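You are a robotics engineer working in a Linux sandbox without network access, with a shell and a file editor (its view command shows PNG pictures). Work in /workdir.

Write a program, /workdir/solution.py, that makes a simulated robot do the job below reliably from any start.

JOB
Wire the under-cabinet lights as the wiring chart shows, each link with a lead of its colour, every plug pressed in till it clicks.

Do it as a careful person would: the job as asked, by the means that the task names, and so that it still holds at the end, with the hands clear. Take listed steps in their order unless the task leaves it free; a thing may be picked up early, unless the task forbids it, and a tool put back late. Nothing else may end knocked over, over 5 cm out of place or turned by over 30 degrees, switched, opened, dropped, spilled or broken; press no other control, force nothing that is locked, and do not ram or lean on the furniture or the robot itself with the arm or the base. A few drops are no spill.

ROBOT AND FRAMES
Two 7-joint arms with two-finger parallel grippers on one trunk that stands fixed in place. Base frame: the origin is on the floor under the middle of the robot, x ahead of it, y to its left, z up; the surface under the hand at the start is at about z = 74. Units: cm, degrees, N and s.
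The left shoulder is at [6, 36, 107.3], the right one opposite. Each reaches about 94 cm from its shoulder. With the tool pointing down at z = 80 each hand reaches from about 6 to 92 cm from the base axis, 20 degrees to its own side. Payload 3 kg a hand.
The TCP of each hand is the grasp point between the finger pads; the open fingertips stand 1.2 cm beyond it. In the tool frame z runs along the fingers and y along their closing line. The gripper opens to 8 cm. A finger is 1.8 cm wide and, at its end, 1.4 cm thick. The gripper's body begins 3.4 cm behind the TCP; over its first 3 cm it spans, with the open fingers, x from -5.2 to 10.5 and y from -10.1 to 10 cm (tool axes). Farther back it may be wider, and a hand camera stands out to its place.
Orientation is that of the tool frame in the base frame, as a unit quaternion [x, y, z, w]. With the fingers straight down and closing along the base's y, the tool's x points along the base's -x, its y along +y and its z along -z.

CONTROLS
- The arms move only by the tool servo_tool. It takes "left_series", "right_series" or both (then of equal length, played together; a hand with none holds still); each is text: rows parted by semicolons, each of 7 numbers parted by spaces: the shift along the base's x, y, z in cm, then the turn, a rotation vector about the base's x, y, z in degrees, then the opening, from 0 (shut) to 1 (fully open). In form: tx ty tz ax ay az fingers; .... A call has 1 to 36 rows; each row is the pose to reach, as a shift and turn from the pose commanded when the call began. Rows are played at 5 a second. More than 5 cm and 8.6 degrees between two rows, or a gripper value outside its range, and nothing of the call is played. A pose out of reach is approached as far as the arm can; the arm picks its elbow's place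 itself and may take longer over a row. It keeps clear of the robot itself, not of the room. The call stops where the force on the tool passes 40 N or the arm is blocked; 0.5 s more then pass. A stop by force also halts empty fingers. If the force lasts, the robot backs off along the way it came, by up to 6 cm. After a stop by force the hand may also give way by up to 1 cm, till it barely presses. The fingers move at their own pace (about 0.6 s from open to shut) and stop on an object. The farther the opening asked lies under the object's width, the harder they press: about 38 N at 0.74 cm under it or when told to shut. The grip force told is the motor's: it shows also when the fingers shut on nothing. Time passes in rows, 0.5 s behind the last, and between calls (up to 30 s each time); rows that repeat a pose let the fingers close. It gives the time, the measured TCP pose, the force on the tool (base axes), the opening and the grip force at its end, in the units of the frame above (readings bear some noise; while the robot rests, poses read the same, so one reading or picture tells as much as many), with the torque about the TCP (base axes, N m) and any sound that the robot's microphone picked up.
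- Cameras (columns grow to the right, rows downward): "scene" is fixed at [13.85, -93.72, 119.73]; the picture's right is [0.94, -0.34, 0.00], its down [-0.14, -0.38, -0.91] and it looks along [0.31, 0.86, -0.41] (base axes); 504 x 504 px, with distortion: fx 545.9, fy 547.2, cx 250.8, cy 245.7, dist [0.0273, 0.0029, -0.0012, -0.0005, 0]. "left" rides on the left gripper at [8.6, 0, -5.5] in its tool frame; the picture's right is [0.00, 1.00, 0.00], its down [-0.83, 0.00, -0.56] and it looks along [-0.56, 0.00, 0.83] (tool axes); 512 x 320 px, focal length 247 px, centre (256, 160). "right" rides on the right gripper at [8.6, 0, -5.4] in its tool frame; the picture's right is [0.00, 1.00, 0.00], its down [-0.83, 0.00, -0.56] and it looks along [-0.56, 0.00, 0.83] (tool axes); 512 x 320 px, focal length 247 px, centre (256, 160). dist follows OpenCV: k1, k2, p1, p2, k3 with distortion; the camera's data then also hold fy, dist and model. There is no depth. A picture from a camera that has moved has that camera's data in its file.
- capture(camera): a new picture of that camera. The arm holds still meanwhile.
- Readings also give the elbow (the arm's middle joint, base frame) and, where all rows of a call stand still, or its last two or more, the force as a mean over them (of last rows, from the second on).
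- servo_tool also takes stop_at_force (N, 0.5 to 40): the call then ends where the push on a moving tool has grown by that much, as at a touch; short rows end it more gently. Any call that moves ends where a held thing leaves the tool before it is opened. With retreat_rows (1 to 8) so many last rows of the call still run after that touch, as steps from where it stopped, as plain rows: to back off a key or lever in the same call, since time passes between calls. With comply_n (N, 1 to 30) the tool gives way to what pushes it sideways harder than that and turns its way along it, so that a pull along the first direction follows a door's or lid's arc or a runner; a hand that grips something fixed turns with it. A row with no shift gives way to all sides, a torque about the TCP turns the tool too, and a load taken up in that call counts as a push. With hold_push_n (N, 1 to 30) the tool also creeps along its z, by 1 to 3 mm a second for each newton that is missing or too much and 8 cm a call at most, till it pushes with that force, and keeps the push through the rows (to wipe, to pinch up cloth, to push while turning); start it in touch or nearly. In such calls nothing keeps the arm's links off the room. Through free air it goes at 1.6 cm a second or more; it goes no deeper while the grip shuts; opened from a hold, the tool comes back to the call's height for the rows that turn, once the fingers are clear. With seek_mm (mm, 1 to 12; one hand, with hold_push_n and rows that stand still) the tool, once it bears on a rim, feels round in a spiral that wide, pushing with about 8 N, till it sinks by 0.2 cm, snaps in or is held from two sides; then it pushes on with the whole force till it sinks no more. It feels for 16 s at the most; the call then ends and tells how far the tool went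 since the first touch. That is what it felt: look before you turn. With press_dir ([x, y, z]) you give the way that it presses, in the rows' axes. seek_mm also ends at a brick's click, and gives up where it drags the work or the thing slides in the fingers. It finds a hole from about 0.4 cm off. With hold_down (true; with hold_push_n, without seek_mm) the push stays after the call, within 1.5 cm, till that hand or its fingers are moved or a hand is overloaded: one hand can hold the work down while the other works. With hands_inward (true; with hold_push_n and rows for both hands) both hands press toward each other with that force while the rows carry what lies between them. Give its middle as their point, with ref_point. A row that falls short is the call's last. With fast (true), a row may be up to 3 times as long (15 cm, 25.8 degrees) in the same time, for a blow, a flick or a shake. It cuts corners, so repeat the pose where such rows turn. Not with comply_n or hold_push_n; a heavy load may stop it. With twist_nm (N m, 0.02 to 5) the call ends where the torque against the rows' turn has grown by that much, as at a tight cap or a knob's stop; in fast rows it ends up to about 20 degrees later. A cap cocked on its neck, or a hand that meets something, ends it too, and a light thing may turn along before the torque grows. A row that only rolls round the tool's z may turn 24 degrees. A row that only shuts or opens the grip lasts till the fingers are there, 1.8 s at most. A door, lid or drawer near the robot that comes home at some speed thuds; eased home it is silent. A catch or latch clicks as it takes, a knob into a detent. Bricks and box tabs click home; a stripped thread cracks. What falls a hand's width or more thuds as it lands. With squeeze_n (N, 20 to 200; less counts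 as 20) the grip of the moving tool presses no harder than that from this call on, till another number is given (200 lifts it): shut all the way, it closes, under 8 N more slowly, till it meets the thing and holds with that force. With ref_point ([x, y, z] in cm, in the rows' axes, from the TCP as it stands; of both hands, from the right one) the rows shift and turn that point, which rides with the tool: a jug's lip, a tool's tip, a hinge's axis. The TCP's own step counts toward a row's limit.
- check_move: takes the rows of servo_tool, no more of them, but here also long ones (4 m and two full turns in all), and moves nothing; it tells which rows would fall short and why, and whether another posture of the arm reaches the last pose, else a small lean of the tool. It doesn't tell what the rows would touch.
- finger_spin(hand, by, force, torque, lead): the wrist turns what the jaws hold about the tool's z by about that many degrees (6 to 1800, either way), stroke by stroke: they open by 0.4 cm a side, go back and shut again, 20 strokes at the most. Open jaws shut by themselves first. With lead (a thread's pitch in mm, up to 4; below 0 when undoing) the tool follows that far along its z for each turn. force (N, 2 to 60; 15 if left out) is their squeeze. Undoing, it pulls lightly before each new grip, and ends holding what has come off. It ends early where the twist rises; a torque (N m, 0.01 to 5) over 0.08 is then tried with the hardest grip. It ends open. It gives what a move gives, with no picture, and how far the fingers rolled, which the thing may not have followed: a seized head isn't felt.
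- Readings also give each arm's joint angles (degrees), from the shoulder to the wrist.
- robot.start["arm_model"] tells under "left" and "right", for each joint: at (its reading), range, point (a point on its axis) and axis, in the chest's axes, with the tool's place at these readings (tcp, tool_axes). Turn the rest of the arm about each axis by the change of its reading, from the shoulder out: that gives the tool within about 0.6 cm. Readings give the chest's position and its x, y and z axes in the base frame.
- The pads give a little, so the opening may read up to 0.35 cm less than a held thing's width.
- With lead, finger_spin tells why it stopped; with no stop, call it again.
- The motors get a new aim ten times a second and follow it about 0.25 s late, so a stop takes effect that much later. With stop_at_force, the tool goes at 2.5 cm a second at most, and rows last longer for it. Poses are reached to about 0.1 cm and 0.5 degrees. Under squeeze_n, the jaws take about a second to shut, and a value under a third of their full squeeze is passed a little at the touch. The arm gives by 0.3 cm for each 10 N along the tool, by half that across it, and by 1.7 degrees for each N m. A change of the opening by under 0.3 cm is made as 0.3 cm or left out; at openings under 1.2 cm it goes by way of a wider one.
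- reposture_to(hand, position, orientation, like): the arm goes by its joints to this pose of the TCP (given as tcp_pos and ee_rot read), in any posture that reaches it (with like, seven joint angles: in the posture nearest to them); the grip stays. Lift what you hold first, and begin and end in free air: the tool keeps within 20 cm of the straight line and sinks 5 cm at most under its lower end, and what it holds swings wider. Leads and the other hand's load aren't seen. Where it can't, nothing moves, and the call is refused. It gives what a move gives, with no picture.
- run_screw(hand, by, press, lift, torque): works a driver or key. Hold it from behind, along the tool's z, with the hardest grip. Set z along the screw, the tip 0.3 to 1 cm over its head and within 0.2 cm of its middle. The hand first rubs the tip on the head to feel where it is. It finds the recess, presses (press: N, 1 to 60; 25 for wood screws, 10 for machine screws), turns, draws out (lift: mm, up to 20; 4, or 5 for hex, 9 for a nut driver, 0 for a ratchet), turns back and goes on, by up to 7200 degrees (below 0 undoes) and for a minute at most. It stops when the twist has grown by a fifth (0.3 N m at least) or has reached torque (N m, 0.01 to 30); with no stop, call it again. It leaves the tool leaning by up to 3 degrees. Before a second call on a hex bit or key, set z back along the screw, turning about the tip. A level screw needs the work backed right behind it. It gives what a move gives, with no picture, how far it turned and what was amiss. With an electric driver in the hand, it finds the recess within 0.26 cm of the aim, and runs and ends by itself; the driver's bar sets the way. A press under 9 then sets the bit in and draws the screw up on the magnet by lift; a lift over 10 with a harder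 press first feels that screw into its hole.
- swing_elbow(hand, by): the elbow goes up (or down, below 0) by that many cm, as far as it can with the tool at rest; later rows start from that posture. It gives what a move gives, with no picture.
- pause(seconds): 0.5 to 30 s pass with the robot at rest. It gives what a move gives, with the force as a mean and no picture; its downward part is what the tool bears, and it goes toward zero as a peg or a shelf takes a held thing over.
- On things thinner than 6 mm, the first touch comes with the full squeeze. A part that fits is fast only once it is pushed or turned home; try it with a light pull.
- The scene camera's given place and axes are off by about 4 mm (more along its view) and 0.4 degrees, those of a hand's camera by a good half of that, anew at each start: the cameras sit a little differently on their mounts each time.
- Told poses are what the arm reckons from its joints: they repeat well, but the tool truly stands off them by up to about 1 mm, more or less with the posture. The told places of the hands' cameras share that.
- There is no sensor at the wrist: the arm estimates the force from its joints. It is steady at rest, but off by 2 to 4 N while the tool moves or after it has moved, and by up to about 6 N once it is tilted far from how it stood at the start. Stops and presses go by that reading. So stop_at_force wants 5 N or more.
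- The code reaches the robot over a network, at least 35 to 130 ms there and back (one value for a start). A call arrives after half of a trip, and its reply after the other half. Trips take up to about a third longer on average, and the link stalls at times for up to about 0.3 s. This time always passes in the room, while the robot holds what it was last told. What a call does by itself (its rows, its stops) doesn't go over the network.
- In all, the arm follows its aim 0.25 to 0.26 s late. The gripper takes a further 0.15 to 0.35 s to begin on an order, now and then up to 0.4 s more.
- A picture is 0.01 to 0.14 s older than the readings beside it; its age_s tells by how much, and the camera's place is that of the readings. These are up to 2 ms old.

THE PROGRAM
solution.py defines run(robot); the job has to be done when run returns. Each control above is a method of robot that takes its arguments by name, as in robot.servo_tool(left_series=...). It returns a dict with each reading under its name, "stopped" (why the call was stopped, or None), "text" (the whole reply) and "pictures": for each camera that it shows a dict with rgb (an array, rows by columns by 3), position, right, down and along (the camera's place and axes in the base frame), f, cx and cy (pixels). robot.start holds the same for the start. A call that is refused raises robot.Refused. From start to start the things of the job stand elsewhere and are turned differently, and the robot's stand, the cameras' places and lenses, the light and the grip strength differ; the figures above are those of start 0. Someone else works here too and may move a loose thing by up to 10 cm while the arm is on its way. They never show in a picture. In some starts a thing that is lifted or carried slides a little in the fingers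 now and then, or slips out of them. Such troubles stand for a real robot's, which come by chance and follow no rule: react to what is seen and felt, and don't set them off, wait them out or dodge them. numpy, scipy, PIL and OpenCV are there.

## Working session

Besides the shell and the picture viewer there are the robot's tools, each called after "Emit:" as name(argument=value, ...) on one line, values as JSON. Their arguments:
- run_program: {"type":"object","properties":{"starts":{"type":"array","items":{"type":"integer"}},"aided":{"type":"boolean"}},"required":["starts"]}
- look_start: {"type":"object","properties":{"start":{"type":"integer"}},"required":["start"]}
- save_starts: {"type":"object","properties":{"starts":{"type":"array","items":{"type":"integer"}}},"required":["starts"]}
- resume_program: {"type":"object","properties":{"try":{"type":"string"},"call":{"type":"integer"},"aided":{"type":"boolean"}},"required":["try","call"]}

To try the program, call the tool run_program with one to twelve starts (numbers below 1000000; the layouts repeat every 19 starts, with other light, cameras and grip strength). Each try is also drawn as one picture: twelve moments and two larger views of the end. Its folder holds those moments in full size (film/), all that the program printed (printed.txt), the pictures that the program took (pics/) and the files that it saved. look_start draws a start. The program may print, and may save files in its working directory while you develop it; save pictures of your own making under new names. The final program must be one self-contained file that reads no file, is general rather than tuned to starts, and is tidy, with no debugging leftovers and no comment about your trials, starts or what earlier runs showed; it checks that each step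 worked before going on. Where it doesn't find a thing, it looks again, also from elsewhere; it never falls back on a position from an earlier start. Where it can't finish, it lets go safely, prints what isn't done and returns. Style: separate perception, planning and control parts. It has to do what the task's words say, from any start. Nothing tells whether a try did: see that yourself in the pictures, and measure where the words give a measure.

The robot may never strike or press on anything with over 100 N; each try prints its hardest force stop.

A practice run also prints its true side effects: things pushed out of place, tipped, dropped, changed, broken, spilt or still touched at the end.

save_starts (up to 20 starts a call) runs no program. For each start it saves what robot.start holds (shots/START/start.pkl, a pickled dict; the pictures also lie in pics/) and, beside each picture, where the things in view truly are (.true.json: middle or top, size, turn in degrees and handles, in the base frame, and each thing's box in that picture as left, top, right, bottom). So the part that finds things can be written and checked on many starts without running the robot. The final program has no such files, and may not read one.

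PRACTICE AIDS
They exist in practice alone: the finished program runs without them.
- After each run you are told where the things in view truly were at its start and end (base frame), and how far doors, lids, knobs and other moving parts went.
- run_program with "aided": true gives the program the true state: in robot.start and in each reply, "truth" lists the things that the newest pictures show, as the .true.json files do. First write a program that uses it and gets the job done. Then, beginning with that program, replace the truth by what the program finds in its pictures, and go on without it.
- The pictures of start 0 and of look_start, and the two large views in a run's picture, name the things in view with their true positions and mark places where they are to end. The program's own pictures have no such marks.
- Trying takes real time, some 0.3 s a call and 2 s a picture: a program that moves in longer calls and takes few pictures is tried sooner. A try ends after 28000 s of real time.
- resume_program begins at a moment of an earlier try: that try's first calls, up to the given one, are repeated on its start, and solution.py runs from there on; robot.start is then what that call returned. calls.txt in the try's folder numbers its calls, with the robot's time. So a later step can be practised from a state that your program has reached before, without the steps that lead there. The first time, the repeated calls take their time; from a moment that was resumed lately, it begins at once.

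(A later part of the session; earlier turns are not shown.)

```bash
cd /workdir && ls && wc -l dev/p*.py && cat dev/p0_model.py dev/p1_percept.py
```

```text
dev
pics
runs
shots
solution.py
start0
tmp
  239 dev/p0_model.py
  386 dev/p1_percept.py
  389 dev/p2_plan.py
  106 dev/p3_control.py
  425 dev/p4_job.py
 1545 total
"""Wire the under-cabinet lights: six leads, each plugged into the two sockets that the chart names.

Parts: the model of the things, perception, planning, control, and the job that ties them together.
Lengths are in cm, angles in degrees, and poses are 4 x 4 matrices in the base frame.
"""
import itertools
import re
from dataclasses import dataclass

import cv2
import numpy as np
from scipy import ndimage
from scipy.optimize import least_squares
from scipy.spatial.transform import Rotation

# ======================================================================================================
# Model: the chart, the board, a lead and the hand
# ======================================================================================================

HANDS = ("left", "right")
SIDE = {"left": 1.0, "right": -1.0}
TABLE_Z = 74.0
UP = np.array([0.0, 0.0, 1.0])

# The chart's links. The first socket of each is in the front row; the crowded hub is served first.
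LINKS = (
    ("white", "hub 2", "range IN"),
    ("white", "hub 1", "sink IN"),
    ("white", "hub 3", "nook IN"),
    ("red", "dimmer OUT", "hub IN"),
    ("black", "driver OUT", "dimmer IN"),
    ("blue", "corner IN", "range OUT"),
)
COLOURS = ("white", "red", "black", "blue")

# Board frame: origin on the table under the middle of the front edge, x to the back, y to the left.
SOCKETS = {
    "driver OUT": (3.85, 27.44, 4.8),
    "dimmer IN": (3.85, 20.28, 4.4),
    "dimmer OUT": (3.85, 13.68, 4.4),
    "hub IN": (3.85, 5.85, 4.4),
    "hub 1": (3.85, 1.65, 4.4),
    "hub 2": (3.85, -2.52, 4.4),
    "hub 3": (3.85, -6.70, 4.4),
    "nook IN": (3.85, -15.18, 3.8),
    "corner IN": (3.85, -29.12, 3.8),
    "sink IN": (11.85, 6.96, 3.8),
    "range IN": (11.85, -6.94, 3.8),
    "range OUT": (11.85, -32.88, 3.8),
}
PLAIN_SOCKETS = ("dimmer IN", "dimmer OUT", "nook IN", "corner IN", "sink IN", "range IN", "range OUT")

# Boxes (x from, x to, y from, y to, top) with their shade.
PLATE = (0.0, 16.6, -40.0, 40.0, 1.6)
DEVICES = (
    ((1.05, 5.75, 25.5, 29.9, 4.8), "dark"),
    ((1.05, 5.75, 29.9, 37.2, 4.8), "mixed"),
    ((1.05, 5.55, 12.05, 21.8, 4.4), "light"),
    ((1.05, 5.55, -8.8, 8.0, 4.4), "dark"),
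    ((1.6, 5.1, -16.6, -13.8, 3.8), "light"),
    ((0.7, 6.3, -22.5, -16.9, 3.8), "light"),
    ((1.6, 5.1, -30.5, -27.8, 3.8), "light"),
    ((0.7, 6.3, -36.4, -30.8, 3.8), "light"),
    ((9.5, 13.1, 5.2, 34.7, 3.8), "light"),
    ((9.5, 13.1, -34.7, -5.2, 3.8), "light"),
    ((15.1, 16.7, -40.0, 40.0, 4.5), "dark"),
)
WORKTOP = (-29.0, -0.5, -54.0, 54.0, 1.5)      # the room before the board in which loose plugs lie
KNOB = (2.7, 5.1, 15.7, 18.2, 4.9)
CHART_FOOT, CHART_LEAN, CHART_TOP, CHART_HALF_WIDTH = 17.5, 31.0, 27.5, 32.0

# A plug, measured back from its tip, and its cord.
PIN_END, BODY_END, RELIEF_END = 1.0, 3.6, 4.8
BODY_MIDDLE = (PIN_END + BODY_END) / 2
BODY_HALF, CORD_RADIUS, CORD_LENGTH, PLUG_SPACING = 0.65, 0.23, 25.0, 4.5

# Boxes of the hand in the tool frame (lower corner, upper corner).
HAND_BOXES = (
    ((-2.5, -10.1, -5.5), (2.5, 10.1, -3.4)),
    ((-3.2, -10.1, -12.6), (3.2, 10.1, -5.5)),
    ((-5.25, -1.7, -8.2), (-2.0, 1.7, -4.6)),
    ((7.6, -1.2, -7.4), (10.5, 1.2, -4.9)),
    ((3.2, -0.5, -10.0), (8.4, 0.5, -7.2)),
)


def finger_boxes(width):
    """Boxes of both fingers in the tool frame at this opening."""
    half = width / 2
    one = (((-0.9, half, -1.0), (0.9, half + 1.45, 1.2)), ((-1.05, half + 0.3, -3.4), (1.05, half + 2.6, -1.0)))
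    other = tuple(((a[0], -b[1], a[2]), (b[0], -a[1], b[2])) for a, b in one)
    return one + other


# ======================================================================================================
# Geometry
# ======================================================================================================

def unit(v):
    v = np.asarray(v, float)
    return v / np.maximum(np.linalg.norm(v, axis=-1, keepdims=True), 1e-9)


def turn(axis, degrees):
    """Rotation matrices about an axis, given as a letter or as vectors."""
    axis = np.eye(3)["xyz".index(axis)] if isinstance(axis, str) else unit(axis)
    vectors = axis * np.radians(np.asarray(degrees, float))[..., None]
    return Rotation.from_rotvec(vectors.reshape(-1, 3)).as_matrix().reshape(vectors.shape + (3,))


def rotation_vector(matrices):
    """Rotation vectors, in degrees."""
    vectors = Rotation.from_matrix(matrices.reshape(-1, 3, 3)).as_rotvec(degrees=True)
    return vectors.reshape(matrices.shape[:-1])


def transposed(matrices):
    return np.swapaxes(matrices, -1, -2)


def make_pose(position, rotation):
    position, rotation = np.asarray(position, float), np.asarray(rotation, float)
    pose = np.zeros(np.broadcast_shapes(position.shape[:-1], rotation.shape[:-2]) + (4, 4))
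    pose[..., :3, :3], pose[..., :3, 3], pose[..., 3, 3] = rotation, position, 1.0
    return pose


def shifted(pose, by):
    return make_pose(pose[..., :3, 3] + by, pose[..., :3, :3])


def to_outer(pose, points):
    """Points given in the frame of a pose, in the frame that the pose is given in."""
    return np.asarray(points, float) @ transposed(pose[..., :3, :3]) + pose[..., None, :3, 3]


def to_inner(pose, points):
    return (np.asarray(points, float) - pose[..., None, :3, 3]) @ pose[..., :3, :3]


def pose_gap(a, b):
    """Distance and angle between poses."""
    cosine = ((a[..., :3, :3] * b[..., :3, :3]).sum((-1, -2)) - 1) / 2
    return np.linalg.norm(a[..., :3, 3] - b[..., :3, 3], axis=-1), np.degrees(np.arccos(np.clip(cosine, -1, 1)))


def blend(a, b, share):
    """The pose at a share of the straight way from a to b."""
    vector = rotation_vector(b[..., :3, :3] @ transposed(a[..., :3, :3]))
    rotation = turn(vector, np.linalg.norm(vector, axis=-1) * share) @ a[..., :3, :3]
    return make_pose(a[..., :3, 3] * (1 - share) + b[..., :3, 3] * share, rotation)


def subdivide(poses, step, angle):
    """Poses along a path (first axis), without its start, at most a step and an angle apart."""
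    fine = []
    for a, b in zip(poses[:-1], poses[1:]):
        distance, rotation = pose_gap(a, b)
        count = int(max(1, np.ceil(max(np.max(distance) / step, np.max(rotation) / angle))))
        fine += [blend(a, b, (k + 1) / count) for k in range(count)]
    return fine


def box_corners(low, high):
    return np.array(list(itertools.product(*zip(low, high))), float)


def box_distance(points, low, high):
    """Signed distance of points from a box."""
    gap = np.maximum(np.asarray(low, points.dtype) - points, points - np.asarray(high, points.dtype))
    return np.sqrt((np.maximum(gap, 0) ** 2).sum(-1)) + np.minimum(gap.max(-1), 0)


def standing_box(box):
    """Lower and upper corner of a box that stands on the table."""
    return (box[0], box[2], 0.0), (box[1], box[3], box[4])


def across(axis):
    """Two directions square to an axis; the second is level."""
    level = unit(np.cross(UP, axis) + [0.0, 1e-6, 0.0])
    return np.cross(level, axis), level


DOWN = np.diag([-1.0, 1.0, -1.0])


@dataclass(eq=False)
class Plug:
    """A plug: the middle of its body, the direction to its tip, and how far it is rolled from level."""
    colour: str
    centre: np.ndarray
    axis: np.ndarray
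    roll: float = 0.0
    score: float = 1.0

    def frame(self, roll=0.0):
        """The frame at the tip: z along the plug, y square to a face, or rolled on by an angle."""
        return make_pose(self.at(0), np.c_[np.array(across(self.axis)).T, self.axis] @ turn("z", self.roll + roll))

    def with_pose(self, centre, axis, roll):
        """This plug moved a little, and rolled on by an angle."""
        face, (steep, level) = self.frame(roll)[:3, 1], across(axis)
        return Plug(self.colour, centre, axis, np.degrees(np.arctan2(-face @ steep, face @ level)), self.score)

    def facing(self, point):
        """This plug, with the face that looks most nearly at a point as its frame's y."""
        x, y, _ = to_inner(self.frame(), [point])[0]
        return self.with_pose(self.centre, self.axis, 90 * np.round(np.degrees(np.arctan2(-x, y)) / 90))

    def gap(self, other):
        return np.linalg.norm(self.centre - other.centre)

    def at(self, back):
        """Points on the axis, measured back from the tip."""
        return self.centre + np.multiply.outer(BODY_MIDDLE - np.asarray(back, float), self.axis)

    @property
    def lying(self):
        return abs(self.axis[2]) < 0.14 and self.centre[2] < TABLE_Z + BODY_HALF + 0.35


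class Board:
    """The board with the devices, at a pose."""

    def __init__(self, x, y, z, yaw):
        self.place = np.array([x, y, z, yaw], float)
        self.pose = make_pose([x, y, z], turn("z", yaw))

    def point(self, local):
        return to_outer(self.pose, [local])[0]

    def socket(self, name):
        return self.point(SOCKETS[name])

    def seated_plug(self, colour, name, roll=0.0):
        return Plug(colour, self.socket(name) + (BODY_MIDDLE - PIN_END) * UP, -UP, roll)


# ======================================================================================================
# Perception
# ======================================================================================================

def ramp(values, low, high):
    return np.clip((values - low) / (high - low), 0.0, 1.0)


class View:
    """A picture of a hand's camera. `mount` corrects the camera's place (cm) and axes (degrees)."""

    def __init__(self, picture, hand, tool_pose, width, mount):
        self.hand, self.mount, self.tool_pose, self.width = hand, mount, tool_pose, width
        self.told_origin = np.array(picture["position"], float)
        self.told_axes = np.array([picture["right"], picture["down"], picture["along"]], float).T
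        self.focal, self.centre = picture["f"], np.array([picture["cx"], picture["cy"]])
        self.rgb = np.asarray(picture["rgb"])
        self.shape = self.rgb.shape[:2]
        self.free = ~self.cover([to_outer(tool_pose, box_corners(*box)) for box in finger_boxes(width)], 11)
        self.features = self._features()
        self.maps = {}

    def _features(self):
        """Brightness, redness and yellowness as logarithms, each less that of the wooden table."""
        log = np.log(cv2.GaussianBlur(self.rgb.astype(np.float32), (0, 0), 0.6) + 10)
        features = np.dstack([log.mean(2), log[..., 0] - log[..., 1], log[..., 1] - log[..., 2]])
        samples = features[self.free][::7]
        wood = np.array([np.median(samples[:, 0]), 0.19, 0.28])
        for reach in (0.12, 0.07, 0.05):
            near = samples[np.linalg.norm(samples[:, 1:] - wood[1:], axis=1) < reach]
            wood = np.median(near, axis=0) if len(near) > 200 else wood
        self.wood = wood
        return (features - wood).astype(np.float32)

    def camera(self, mount=None):
        mount = self.mount if mount is None else mount
        axes = self.told_axes @ Rotation.from_rotvec(mount[3:], degrees=True).as_matrix()
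        return self.told_origin + self.told_axes @ mount[:3], axes

    def project(self, points, camera=None):
        """Pixel indices (column, row) of points, and their depths."""
        origin, axes = camera or self.camera()
        local = (np.asarray(points) - origin) @ axes
        depth = np.maximum(local[..., 2], 0.5)
        return self.centre - 0.5 + self.focal * local[..., :2] / depth[..., None], depth

    def cover(self, solids, margin):
        """The pixels that convex solids, given by their corners, cover."""
        mask = np.zeros(self.shape, np.uint8)
        for corners in solids:
            pixels, depth = self.project(corners)
            if depth.max() > 0.5:
                cv2.fillConvexPoly(mask, cv2.convexHull(np.round(pixels).astype(np.int32)), 1)
        return cv2.dilate(mask, np.ones((margin, margin), np.uint8)) > 0

    def sample(self, image, points, usable=None):
        """Values of an image at points, and whether each could be seen."""
        pixels, _ = self.project(points)
        column, row = np.round(pixels[..., 0]).astype(int), np.round(pixels[..., 1]).astype(int)
        inside = (column >= 0) & (column < self.shape[1]) & (row >= 0) & (row < self.shape[0])
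        column, row = np.where(inside, column, 0), np.where(inside, row, 0)
        return image[row, column], inside & (self.free if usable is None else usable)[row, column]

    def colour_map(self, colour, board):
        """How much each pixel looks like a lead of this colour, and the pixels where that tells something."""
        if colour not in self.maps:
            light, red, yellow = np.moveaxis(self.features, 2, 0)
            grey = -(red * self.wood[1] + yellow * self.wood[2]) / (self.wood[1:] @ self.wood[1:])
            neutral = ramp(-grey, -2.2, -1.7) * ramp(-red, -0.1, 0.0)
            likeness = {
                "red": ramp(red, 0.15, 0.55) * ramp(-yellow, -0.25, -0.05),
                "blue": ramp(grey, 1.2, 3.0),
                "white": ramp(grey, 0.25, 0.75) * neutral * ramp(light, -0.25, 0.1),
                "black": ramp(grey, 0.1, 0.65) * neutral * ramp(-light, 0.05, 0.35),
            }[colour]
            alike = {"white": ("light", "mixed"), "black": ("dark", "mixed")}.get(colour, ())
            solids = [to_outer(board.pose, box_corners((box[0], box[2], PLATE[4]), (box[1], box[3], box[4])))
                      for box, shade in DEVICES if shade in alike]
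            self.maps[colour] = likeness.astype(np.float32), self.free & ~self.cover(solids, 5)
        return self.maps[colour]


# ---------------------------------------------------------------------------------------- the board

def board_pattern():
    """Points of the board with the weights that their brightness and yellowness get in a match."""
    points, weights = [], []
    for (x0, x1, y0, y1, top), shade in DEVICES[:-1]:
        if shade != "mixed":
            for x, y in itertools.product((x0 + 0.7, x1 - 0.7), np.linspace(y0 + 0.6, y1 - 0.6, 6)):
                points.append((x, y, top))
                weights.append((1.0 if shade == "light" else -2.5, -1.0))
    for y in np.linspace(-39, 39, 30):
        points += [(0.4, y, PLATE[4]), (8.7, y, PLATE[4]), (-1.2, y, 0.0)]
        weights += [(0.0, 2.0), (0.0, 1.0), (0.0, -1.0)]
    for x, y in itertools.product((2.0, 4.0), (23.6, 10.0, -11.3, -25.1, 39.0, -38.5)):
        points.append((x, y, PLATE[4]))
        weights.append((0.0, 3.0))
    return np.array(points), np.array(weights)


def find_board(views):
    """The board's rough pose, by matching its pattern of light, dark and orange parts; None if not seen."""
    cell, pad = 0.4, 115
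    points, weights = board_pattern()
    xs, ys = np.arange(30, 85, cell), np.arange(-40, 40, cell)
    wide = np.meshgrid(xs[0] + cell * np.arange(-pad, len(xs) + pad),
                       ys[0] + cell * np.arange(-pad, len(ys) + pad), indexing="ij")
< truncated lines 362-364 >
..._Z + height)])
        total, count = 0.0, 0.0
        for view in views:
            values, seen = view.sample(view.features[..., ::2], grid)
            total, count = total + np.clip(values, -0.6, 0.6) * seen[..., None], count + seen[..., None]
        layers[height] = total / np.maximum(count, 1)
    best = (0.0, None)
    for yaw in np.arange(-20, 20.1, 0.8):
        match = np.zeros((len(xs), len(ys)))
        cells = pad + np.round(points @ turn("z", yaw).T / cell).astype(int)
        for (i, j, _), height, weight in zip(cells, points[:, 2], weights):
            match += layers[height][i:i + len(xs), j:j + len(ys)] @ weight
        i, j = np.unravel_index(match.argmax(), match.shape)
        best = max(best, (match[i, j], (xs[i], ys[j], TABLE_Z, yaw)), key=lambda item: item[0])
    return Board(*best[1]) if best[0] > 0.12 * np.abs(weights).sum() else None


HOLE_CELL = 0.05
HOLE_GRID = np.dstack([*np.mgrid[-70:71, -70:71] * HOLE_CELL, np.zeros((141, 141))])


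def hole_map(view, guess):
    """How much each point of a level grid around a guessed socket looks like its dark hole; None if not in view."""
    pixels, depth = view.project(guess + HOLE_GRID)
    if depth[70, 70] > 42 or not view.sample(view.free, guess + HOLE_GRID[55:86:5, 55:86:5])[1].all():
        return None
    pixels = pixels.astype(np.float32)
    patch = cv2.remap(np.exp(view.features[..., 0]), pixels[..., 0], pixels[..., 1], cv2.INTER_CUBIC,
                      borderMode=cv2.BORDER_REPLICATE)
    surround = cv2.morphologyEx(patch, cv2.MORPH_CLOSE, cv2.getStructuringElement(cv2.MORPH_ELLIPSE, (25, 25)))
    return cv2.GaussianBlur(1 - patch / surround, (0, 0), 3.0)


def find_hole(view, guess, reach):
    """The pixel of a socket's hole near a guessed point, or None."""
    dark, distance = hole_map(view, guess), np.linalg.norm(HOLE_GRID, axis=2)
    if dark is None:
        return None
    peak = np.unravel_index(np.where(distance < reach, dark, -1).argmax(), dark.shape)
    if dark[peak] < 0.2 or distance[peak] > reach - 2 * HOLE_CELL:
        return None
    mass = np.maximum(dark - 0.6 * dark[peak], 0) * (np.linalg.norm(HOLE_GRID - HOLE_GRID[peak], axis=2) < 0.5)
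    return view.project(guess + np.tensordot(mass, HOLE_GRID, 2) / mass.sum())[0]


def align_board(board, views):
    """The pose near a rough one at which all sockets together best meet dark holes; print beside them does not."""
    maps = {name: [hole_map(view, board.socket(name)) for view in views] for name in PLAIN_SOCKETS}
    maps = {name: cv2.GaussianBlur(np.mean([dark for dark in darks if dark is not None] or [HOLE_GRID[..., 2]], axis=0),
                                   (0, 0), 2.0) for name, darks in maps.items()}
    best = (-1.0, board)
    for yaw in np.arange(-3.5, 3.6, 0.25):
        turned = Board(*board.place + [0, 0, 0, yaw])
        match = sum(ndimage.shift(dark, (board.socket(name) - turned.socket(name))[:2] / HOLE_CELL, order=0)
                    for name, dark in maps.items())
        peak = np.unravel_index(match.argmax(), match.shape)
        best = max(best, (match[peak], Board(*turned.place + np.r_[HOLE_GRID[peak], 0])), key=lambda item: item[0])
    return best[1]


def refine_board(board, views, mounts):
    """Fit the board's pose and the cameras' mounts to the holes seen. None, where they do not bear the fit out."""
    spread = np.array([5, 5, 0.12, 5] + 2 * [0.15, 0.15, 0.15, 0.2, 0.2, 0.2])
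    prior = np.r_[board.place[:2], TABLE_Z, board.place[3], np.zeros(12)]
    for mount in mounts.values():
        mount[:] = 0.0
    board = align_board(board, views)
    for reach in (0.8, 0.6):
        holes = [(view, name, find_hole(view, board.socket(name), reach)) for view in views for name in PLAIN_SOCKETS]
        holes = [hole for hole in holes if hole[2] is not None]
        if len(holes) < 8:
            return None

        def misfit(values):
            trial, mount = Board(*values[:4]), dict(zip(HANDS, values[4:].reshape(2, 6)))
            return np.array([view.project(trial.socket(name), view.camera(mount[view.hand]))[0] - pixel
                             for view, name, pixel in holes]) / 0.8

        fit = least_squares(lambda values: np.r_[misfit(values).ravel(), (values - prior) / spread],
                            np.r_[board.place, mounts["left"], mounts["right"]], loss="soft_l1", x_scale=spread)
        board = Board(*fit.x[:4])
        mounts["left"][:], mounts["right"][:] = fit.x[4:].reshape(2, 6)
    agreeing = [name for (_, name, _), error in zip(holes, misfit(fit.x)) if np.linalg.norm(error) < 2.5]
    in_view = sum(hole_map(view, board.socket(name)) is not None for view in views for name in PLAIN_SOCKETS)
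    note("board", board.place, len(agreeing), in_view, mounts)
    return board if len(set(agreeing)) >= 6 and len(agreeing) > 0.7 * in_view else None


# ---------------------------------------------------------------------------------------- the plugs

# Probes around a plug's outline: (back from the tip, sideways), in groups with a weight each.
PROBES = (
    (0.75, [(back, side) for back in (1.4, 2.3, 3.2) for side in (-0.4, 0.0, 0.4)]),
    (0.25, [(back, 0.0) for back in (4.0, 4.5, 5.0, 5.5)]),
    (-0.45, [(back, side) for back in (1.5, 2.3, 3.1) for side in (-1.2, 1.2)]),
    (-0.30, [(0.3, -0.6), (0.3, 0.6), (-0.5, 0.0), (-0.9, 0.0)]),
    (-0.25, [(back, side) for back in (4.6, 5.2) for side in (-0.75, 0.75)]),
)


def plug_scores(views, board, colour, centres, axes):
    """How well plugs at these poses agree with the pictures, up to 1, and from how many views they are seen."""
    total, count = 0.0, 0.0
    for view in views:
        likeness, usable = view.colour_map(colour, board)
        sideways = unit(np.cross(axes, centres - view.camera()[0]))
        score, share = 0.0, None
        for weight, probes in PROBES:
            back, side = np.array(probes).T[..., None]
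            points = centres[..., None, :] + (BODY_MIDDLE - back) * axes[..., None, :] + side * sideways[..., None, :]
            values, seen = view.sample(likeness, points, usable)
            score = score + weight * ((values * seen).sum(-1) + 0.02) / (seen.sum(-1) + 0.06)
            share = seen.mean(-1) ** 2 if share is None else share
        total, count = total + score * share, count + share
    return total / np.maximum(count, 0.8), count


def ring(radius, back):
    angles = np.arange(8) * np.pi / 4
    return np.c_[radius * np.cos(angles), radius * np.sin(angles), np.full(8, -back)]


# A plug's parts in its own frame: the corners of a convex core, and how far the part stands out around it.
BODY_PART = (box_corners((-0.45, -0.45, -BODY_END + 0.2), (0.45, 0.45, -PIN_END - 0.2)), BODY_HALF - 0.45)
RELIEF_PART = (np.r_[ring(0.42, BODY_END), ring(0.27, RELIEF_END)], 0.0)
PIN_PART = (np.array([(0.0, 0.0, -0.25), (0.0, 0.0, -PIN_END)]), 0.3)


def outline_distance(view, camera, pixels, frame, part):
    """Signed distance (pixels) from the outline of a plug's part."""
    corners, depth = view.project(to_outer(frame, part[0]), camera)
    corners = corners[cv2.convexHull(corners.astype(np.float32), returnPoints=False)[:, 0]]
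    edges, offsets = np.roll(corners, -1, axis=0) - corners, pixels[:, None] - corners
    share = np.clip((offsets * edges).sum(-1) / np.maximum((edges ** 2).sum(-1), 1e-9), 0, 1)
    distance = np.sqrt(((offsets - share[..., None] * edges) ** 2).sum(-1).min(1))
    inside = (edges[:, 0] * offsets[..., 1] - edges[:, 1] * offsets[..., 0] > 0).all(1)
    return np.where(inside, -distance, distance) - part[1] * view.focal / depth.mean()


def coloured_distance(view, camera, pixels, frame):
    return np.minimum(*(outline_distance(view, camera, pixels, frame, part) for part in (BODY_PART, RELIEF_PART)))


def outline_patch(view, board, colour, frame, band):
    """The telling pixels within a band (cm) of a plug's outline, with their likeness to its colour."""
    likeness, usable = view.colour_map(colour, board)
    (middle, end), depth = view.project(to_outer(frame, [(0, 0, -BODY_MIDDLE), (0, 0, -RELIEF_END + 0.3)]))
    scale, camera = view.focal / depth[0], view.camera()
    span = np.arange(-int(3.2 * scale), int(3.2 * scale) + 1, 1 + int(scale // 18))
    pixels = np.dstack(np.meshgrid(span + int(middle[0]), span + int(middle[1]))).reshape(-1, 2)
    pixels = pixels[((pixels >= 0) & (pixels < view.shape[::-1])).all(1)]
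    distance = coloured_distance(view, camera, pixels, frame)
    on_pin = (outline_distance(view, camera, pixels, frame, PIN_PART) < 0.1 * scale) & (distance > -0.1 * scale)
    on_cord = (pixels - end) @ (end - middle) > 0
    pixels = pixels[(np.abs(distance) < band * scale) & ~on_pin & ~on_cord & usable[pixels[:, 1], pixels[:, 0]]]
    return view, camera, pixels, likeness[pixels[:, 1], pixels[:, 0]]


def refine_plug(views, board, plug, lying):
    """Fit a plug's outline to the pictures; a lying plug is kept flat on the table."""
    if lying:
        plug = plug.with_pose(np.r_[plug.centre[:2], board.place[2] + BODY_HALF], unit(plug.axis * [1, 1, 0]), 0.0)
    free = np.array([1, 1, not lying, not lying, 1, not lying])
    spread = np.array([1.5, 1.5, 1.5, 0.6, 0.6, 2.0, 0.15])

    def moved(values):
        moves = values[:6] * free
        axis = unit(plug.axis + moves[3:5] @ np.array(across(plug.axis)))
        return plug.with_pose(plug.centre + moves[:3], axis, np.degrees(moves[5]))

    def misfit(values):
        frame = moved(values).frame()
        return np.concatenate([values / spread] + [
            0.5 - 0.5 * np.tanh((coloured_distance(view, camera, pixels, frame) - values[6]) / softness) - likeness
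            for view, camera, pixels, likeness in patches])

    for band, softness in ((0.8, 2.5), (0.5, 1.5), (0.35, 1.2)):
        patches = [outline_patch(view, board, plug.colour, plug.frame(), band) for view in views]
        patches = [patch for patch in patches if len(patch[2]) > 30]
        if not patches:
            return Plug(plug.colour, plug.centre, plug.axis, score=0.0)
        starts = [np.array([0, 0, 0, 0, 0, roll, 0]) + 1e-3 for roll in np.radians([0, -15, 15, -30, 30, 45])]
        start = min(starts, key=lambda values: (misfit(values) ** 2).sum())
        plug = moved(least_squares(misfit, start, x_scale=0.1 * spread, max_nfev=10, ftol=1e-3).x)
    plug.score = float(plug_scores(views, board, plug.colour, plug.centre, plug.axis)[0])
    return plug


def sphere_directions(count):
    k = np.arange(count) + 0.5
    height, angle = 1 - 2 * k / count, k * np.pi * (3 - np.sqrt(5))
    return np.c_[np.sqrt(1 - height ** 2)[:, None] * np.c_[np.cos(angle), np.sin(angle)], height]


def find_plugs(views, board, colour, low, high, lying):
    """The plugs of a colour within a box, best first. With `lying`, only those flat on the table."""
    cell = 0.3
    heights = [board.place[2] + BODY_HALF] if lying else np.arange(low[2], high[2], cell)
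    grid = np.stack(np.meshgrid(np.arange(low[0], high[0], cell), np.arange(low[1], high[1], cell), heights,
                                indexing="ij"), -1).astype(np.float32)
    total, count = 0.0, 0.0
    for view in views:
        likeness, usable = view.colour_map(colour, board)
        scale = view.focal / np.linalg.norm(view.camera()[0] - (np.add(low, high) / 2))
        blobs = cv2.GaussianBlur(likeness, (0, 0), 0.36 * scale) - 0.6 * cv2.GaussianBlur(likeness, (0, 0), 1.5 * scale)
        values, seen = view.sample(blobs, grid, usable)
        total, count = total + values * seen, count + seen
    least_views = 1 if lying else 2
    thickness = total / np.maximum(count, 1) * (count >= least_views) + 0.01 * count
    peaks = (thickness == ndimage.maximum_filter(thickness, 5)) & (thickness > 0.4)
    if lying:
        angles = np.radians(np.arange(0, 360, 10))
        axes = np.c_[np.cos(angles), np.sin(angles), np.zeros_like(angles)]
    else:
        axes = sphere_directions(300)
    guesses = []
    for peak in grid[peaks][np.argsort(-thickness[peaks])[:60]]:
        centres = peak + np.multiply.outer([-0.8, -0.4, 0.0, 0.4, 0.8], axes)
        scores, _ = plug_scores(views, board, colour, centres, np.broadcast_to(axes, centres.shape))
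        i, j = np.unravel_index(scores.argmax(), scores.shape)
        guesses.append(Plug(colour, centres[i, j], axes[j], score=scores[i, j]))
    plugs, random = [], np.random.default_rng(0)
    level = np.array([1, 1, not lying])
    for plug in sorted(guesses, key=lambda plug: -plug.score)[:24]:
        for spread in (0.3, 0.15):
            centres = plug.centre + np.r_[[np.zeros(3)], random.normal(0, spread, (200, 3)) * level]
            axes = unit(plug.axis + np.r_[[np.zeros(3)], random.normal(0, 0.4 * spread, (200, 3)) * level])
            scores, seen_from = plug_scores(views, board, colour, centres, axes)
            best = np.argsort(-scores)[:6]
            plug = Plug(colour, centres[best].mean(0), unit(axes[best].mean(0)), score=scores[best].mean())
        if plug.score > 0.55 and seen_from[best[0]] > least_views - 0.6:
            plugs.append(plug)
    return distinct(plugs)


def distinct(plugs):
    """The plugs, best first, without those that take up the room of a better one."""
    kept = []
    for plug in sorted(plugs, key=lambda plug: -plug.score):
        if all(np.linalg.norm(plug.centre - other.at([1.5, 2.3, 3.3, 4.5]), axis=1).min() > 1.1 for other in kept):
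            kept.append(plug)
    return kept


def is_missing(views, board, plug):
    """Whether the pictures show that a plug is not at its place."""
    values = []
    for view in views:
        likeness, usable = view.colour_map(plug.colour, board)
        sideways = unit(np.cross(plug.axis, plug.centre - view.camera()[0]))
        points = plug.at(np.arange(1.6, RELIEF_END, 0.3))[:, None] + np.multiply.outer([-0.25, 0.0, 0.25], sideways)
        samples, seen = view.sample(likeness, points, usable)
        values += list(samples.max(1)[seen.all(1)])
    return len(values) >= 5 and np.mean(values) < 0.55


def may_hang_from(plug, seated):
    """Whether a plug is raised at its rear, with the cord leaving toward a seated plug."""
    return plug.axis[2] < -0.2 and np.linalg.norm(plug.at(RELIEF_END + 8) - seated.at(RELIEF_END)) < 15


def oddness(one, other):
    """How unlike the two ends of a lead at rest, side by side and parallel, two plugs are."""
    return (abs(one.gap(other) - PLUG_SPACING) + abs((other.centre - one.centre) @ one.axis)
            + 4 * np.linalg.norm(other.axis - one.axis))


def pair_up(plugs):
    """The pairs of plugs that look like the two ends of one lead."""
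    pairs = [pair for pair in itertools.combinations(plugs, 2) if pair[0].colour == pair[1].colour]
    leads = []
    for pair in sorted(pairs, key=lambda pair: oddness(*pair) - 6 * (pair[0].score + pair[1].score)):
        if oddness(*pair) < 6 and not any(plug in lead for lead in leads for plug in pair):
            leads.append(pair)
    return leads
```

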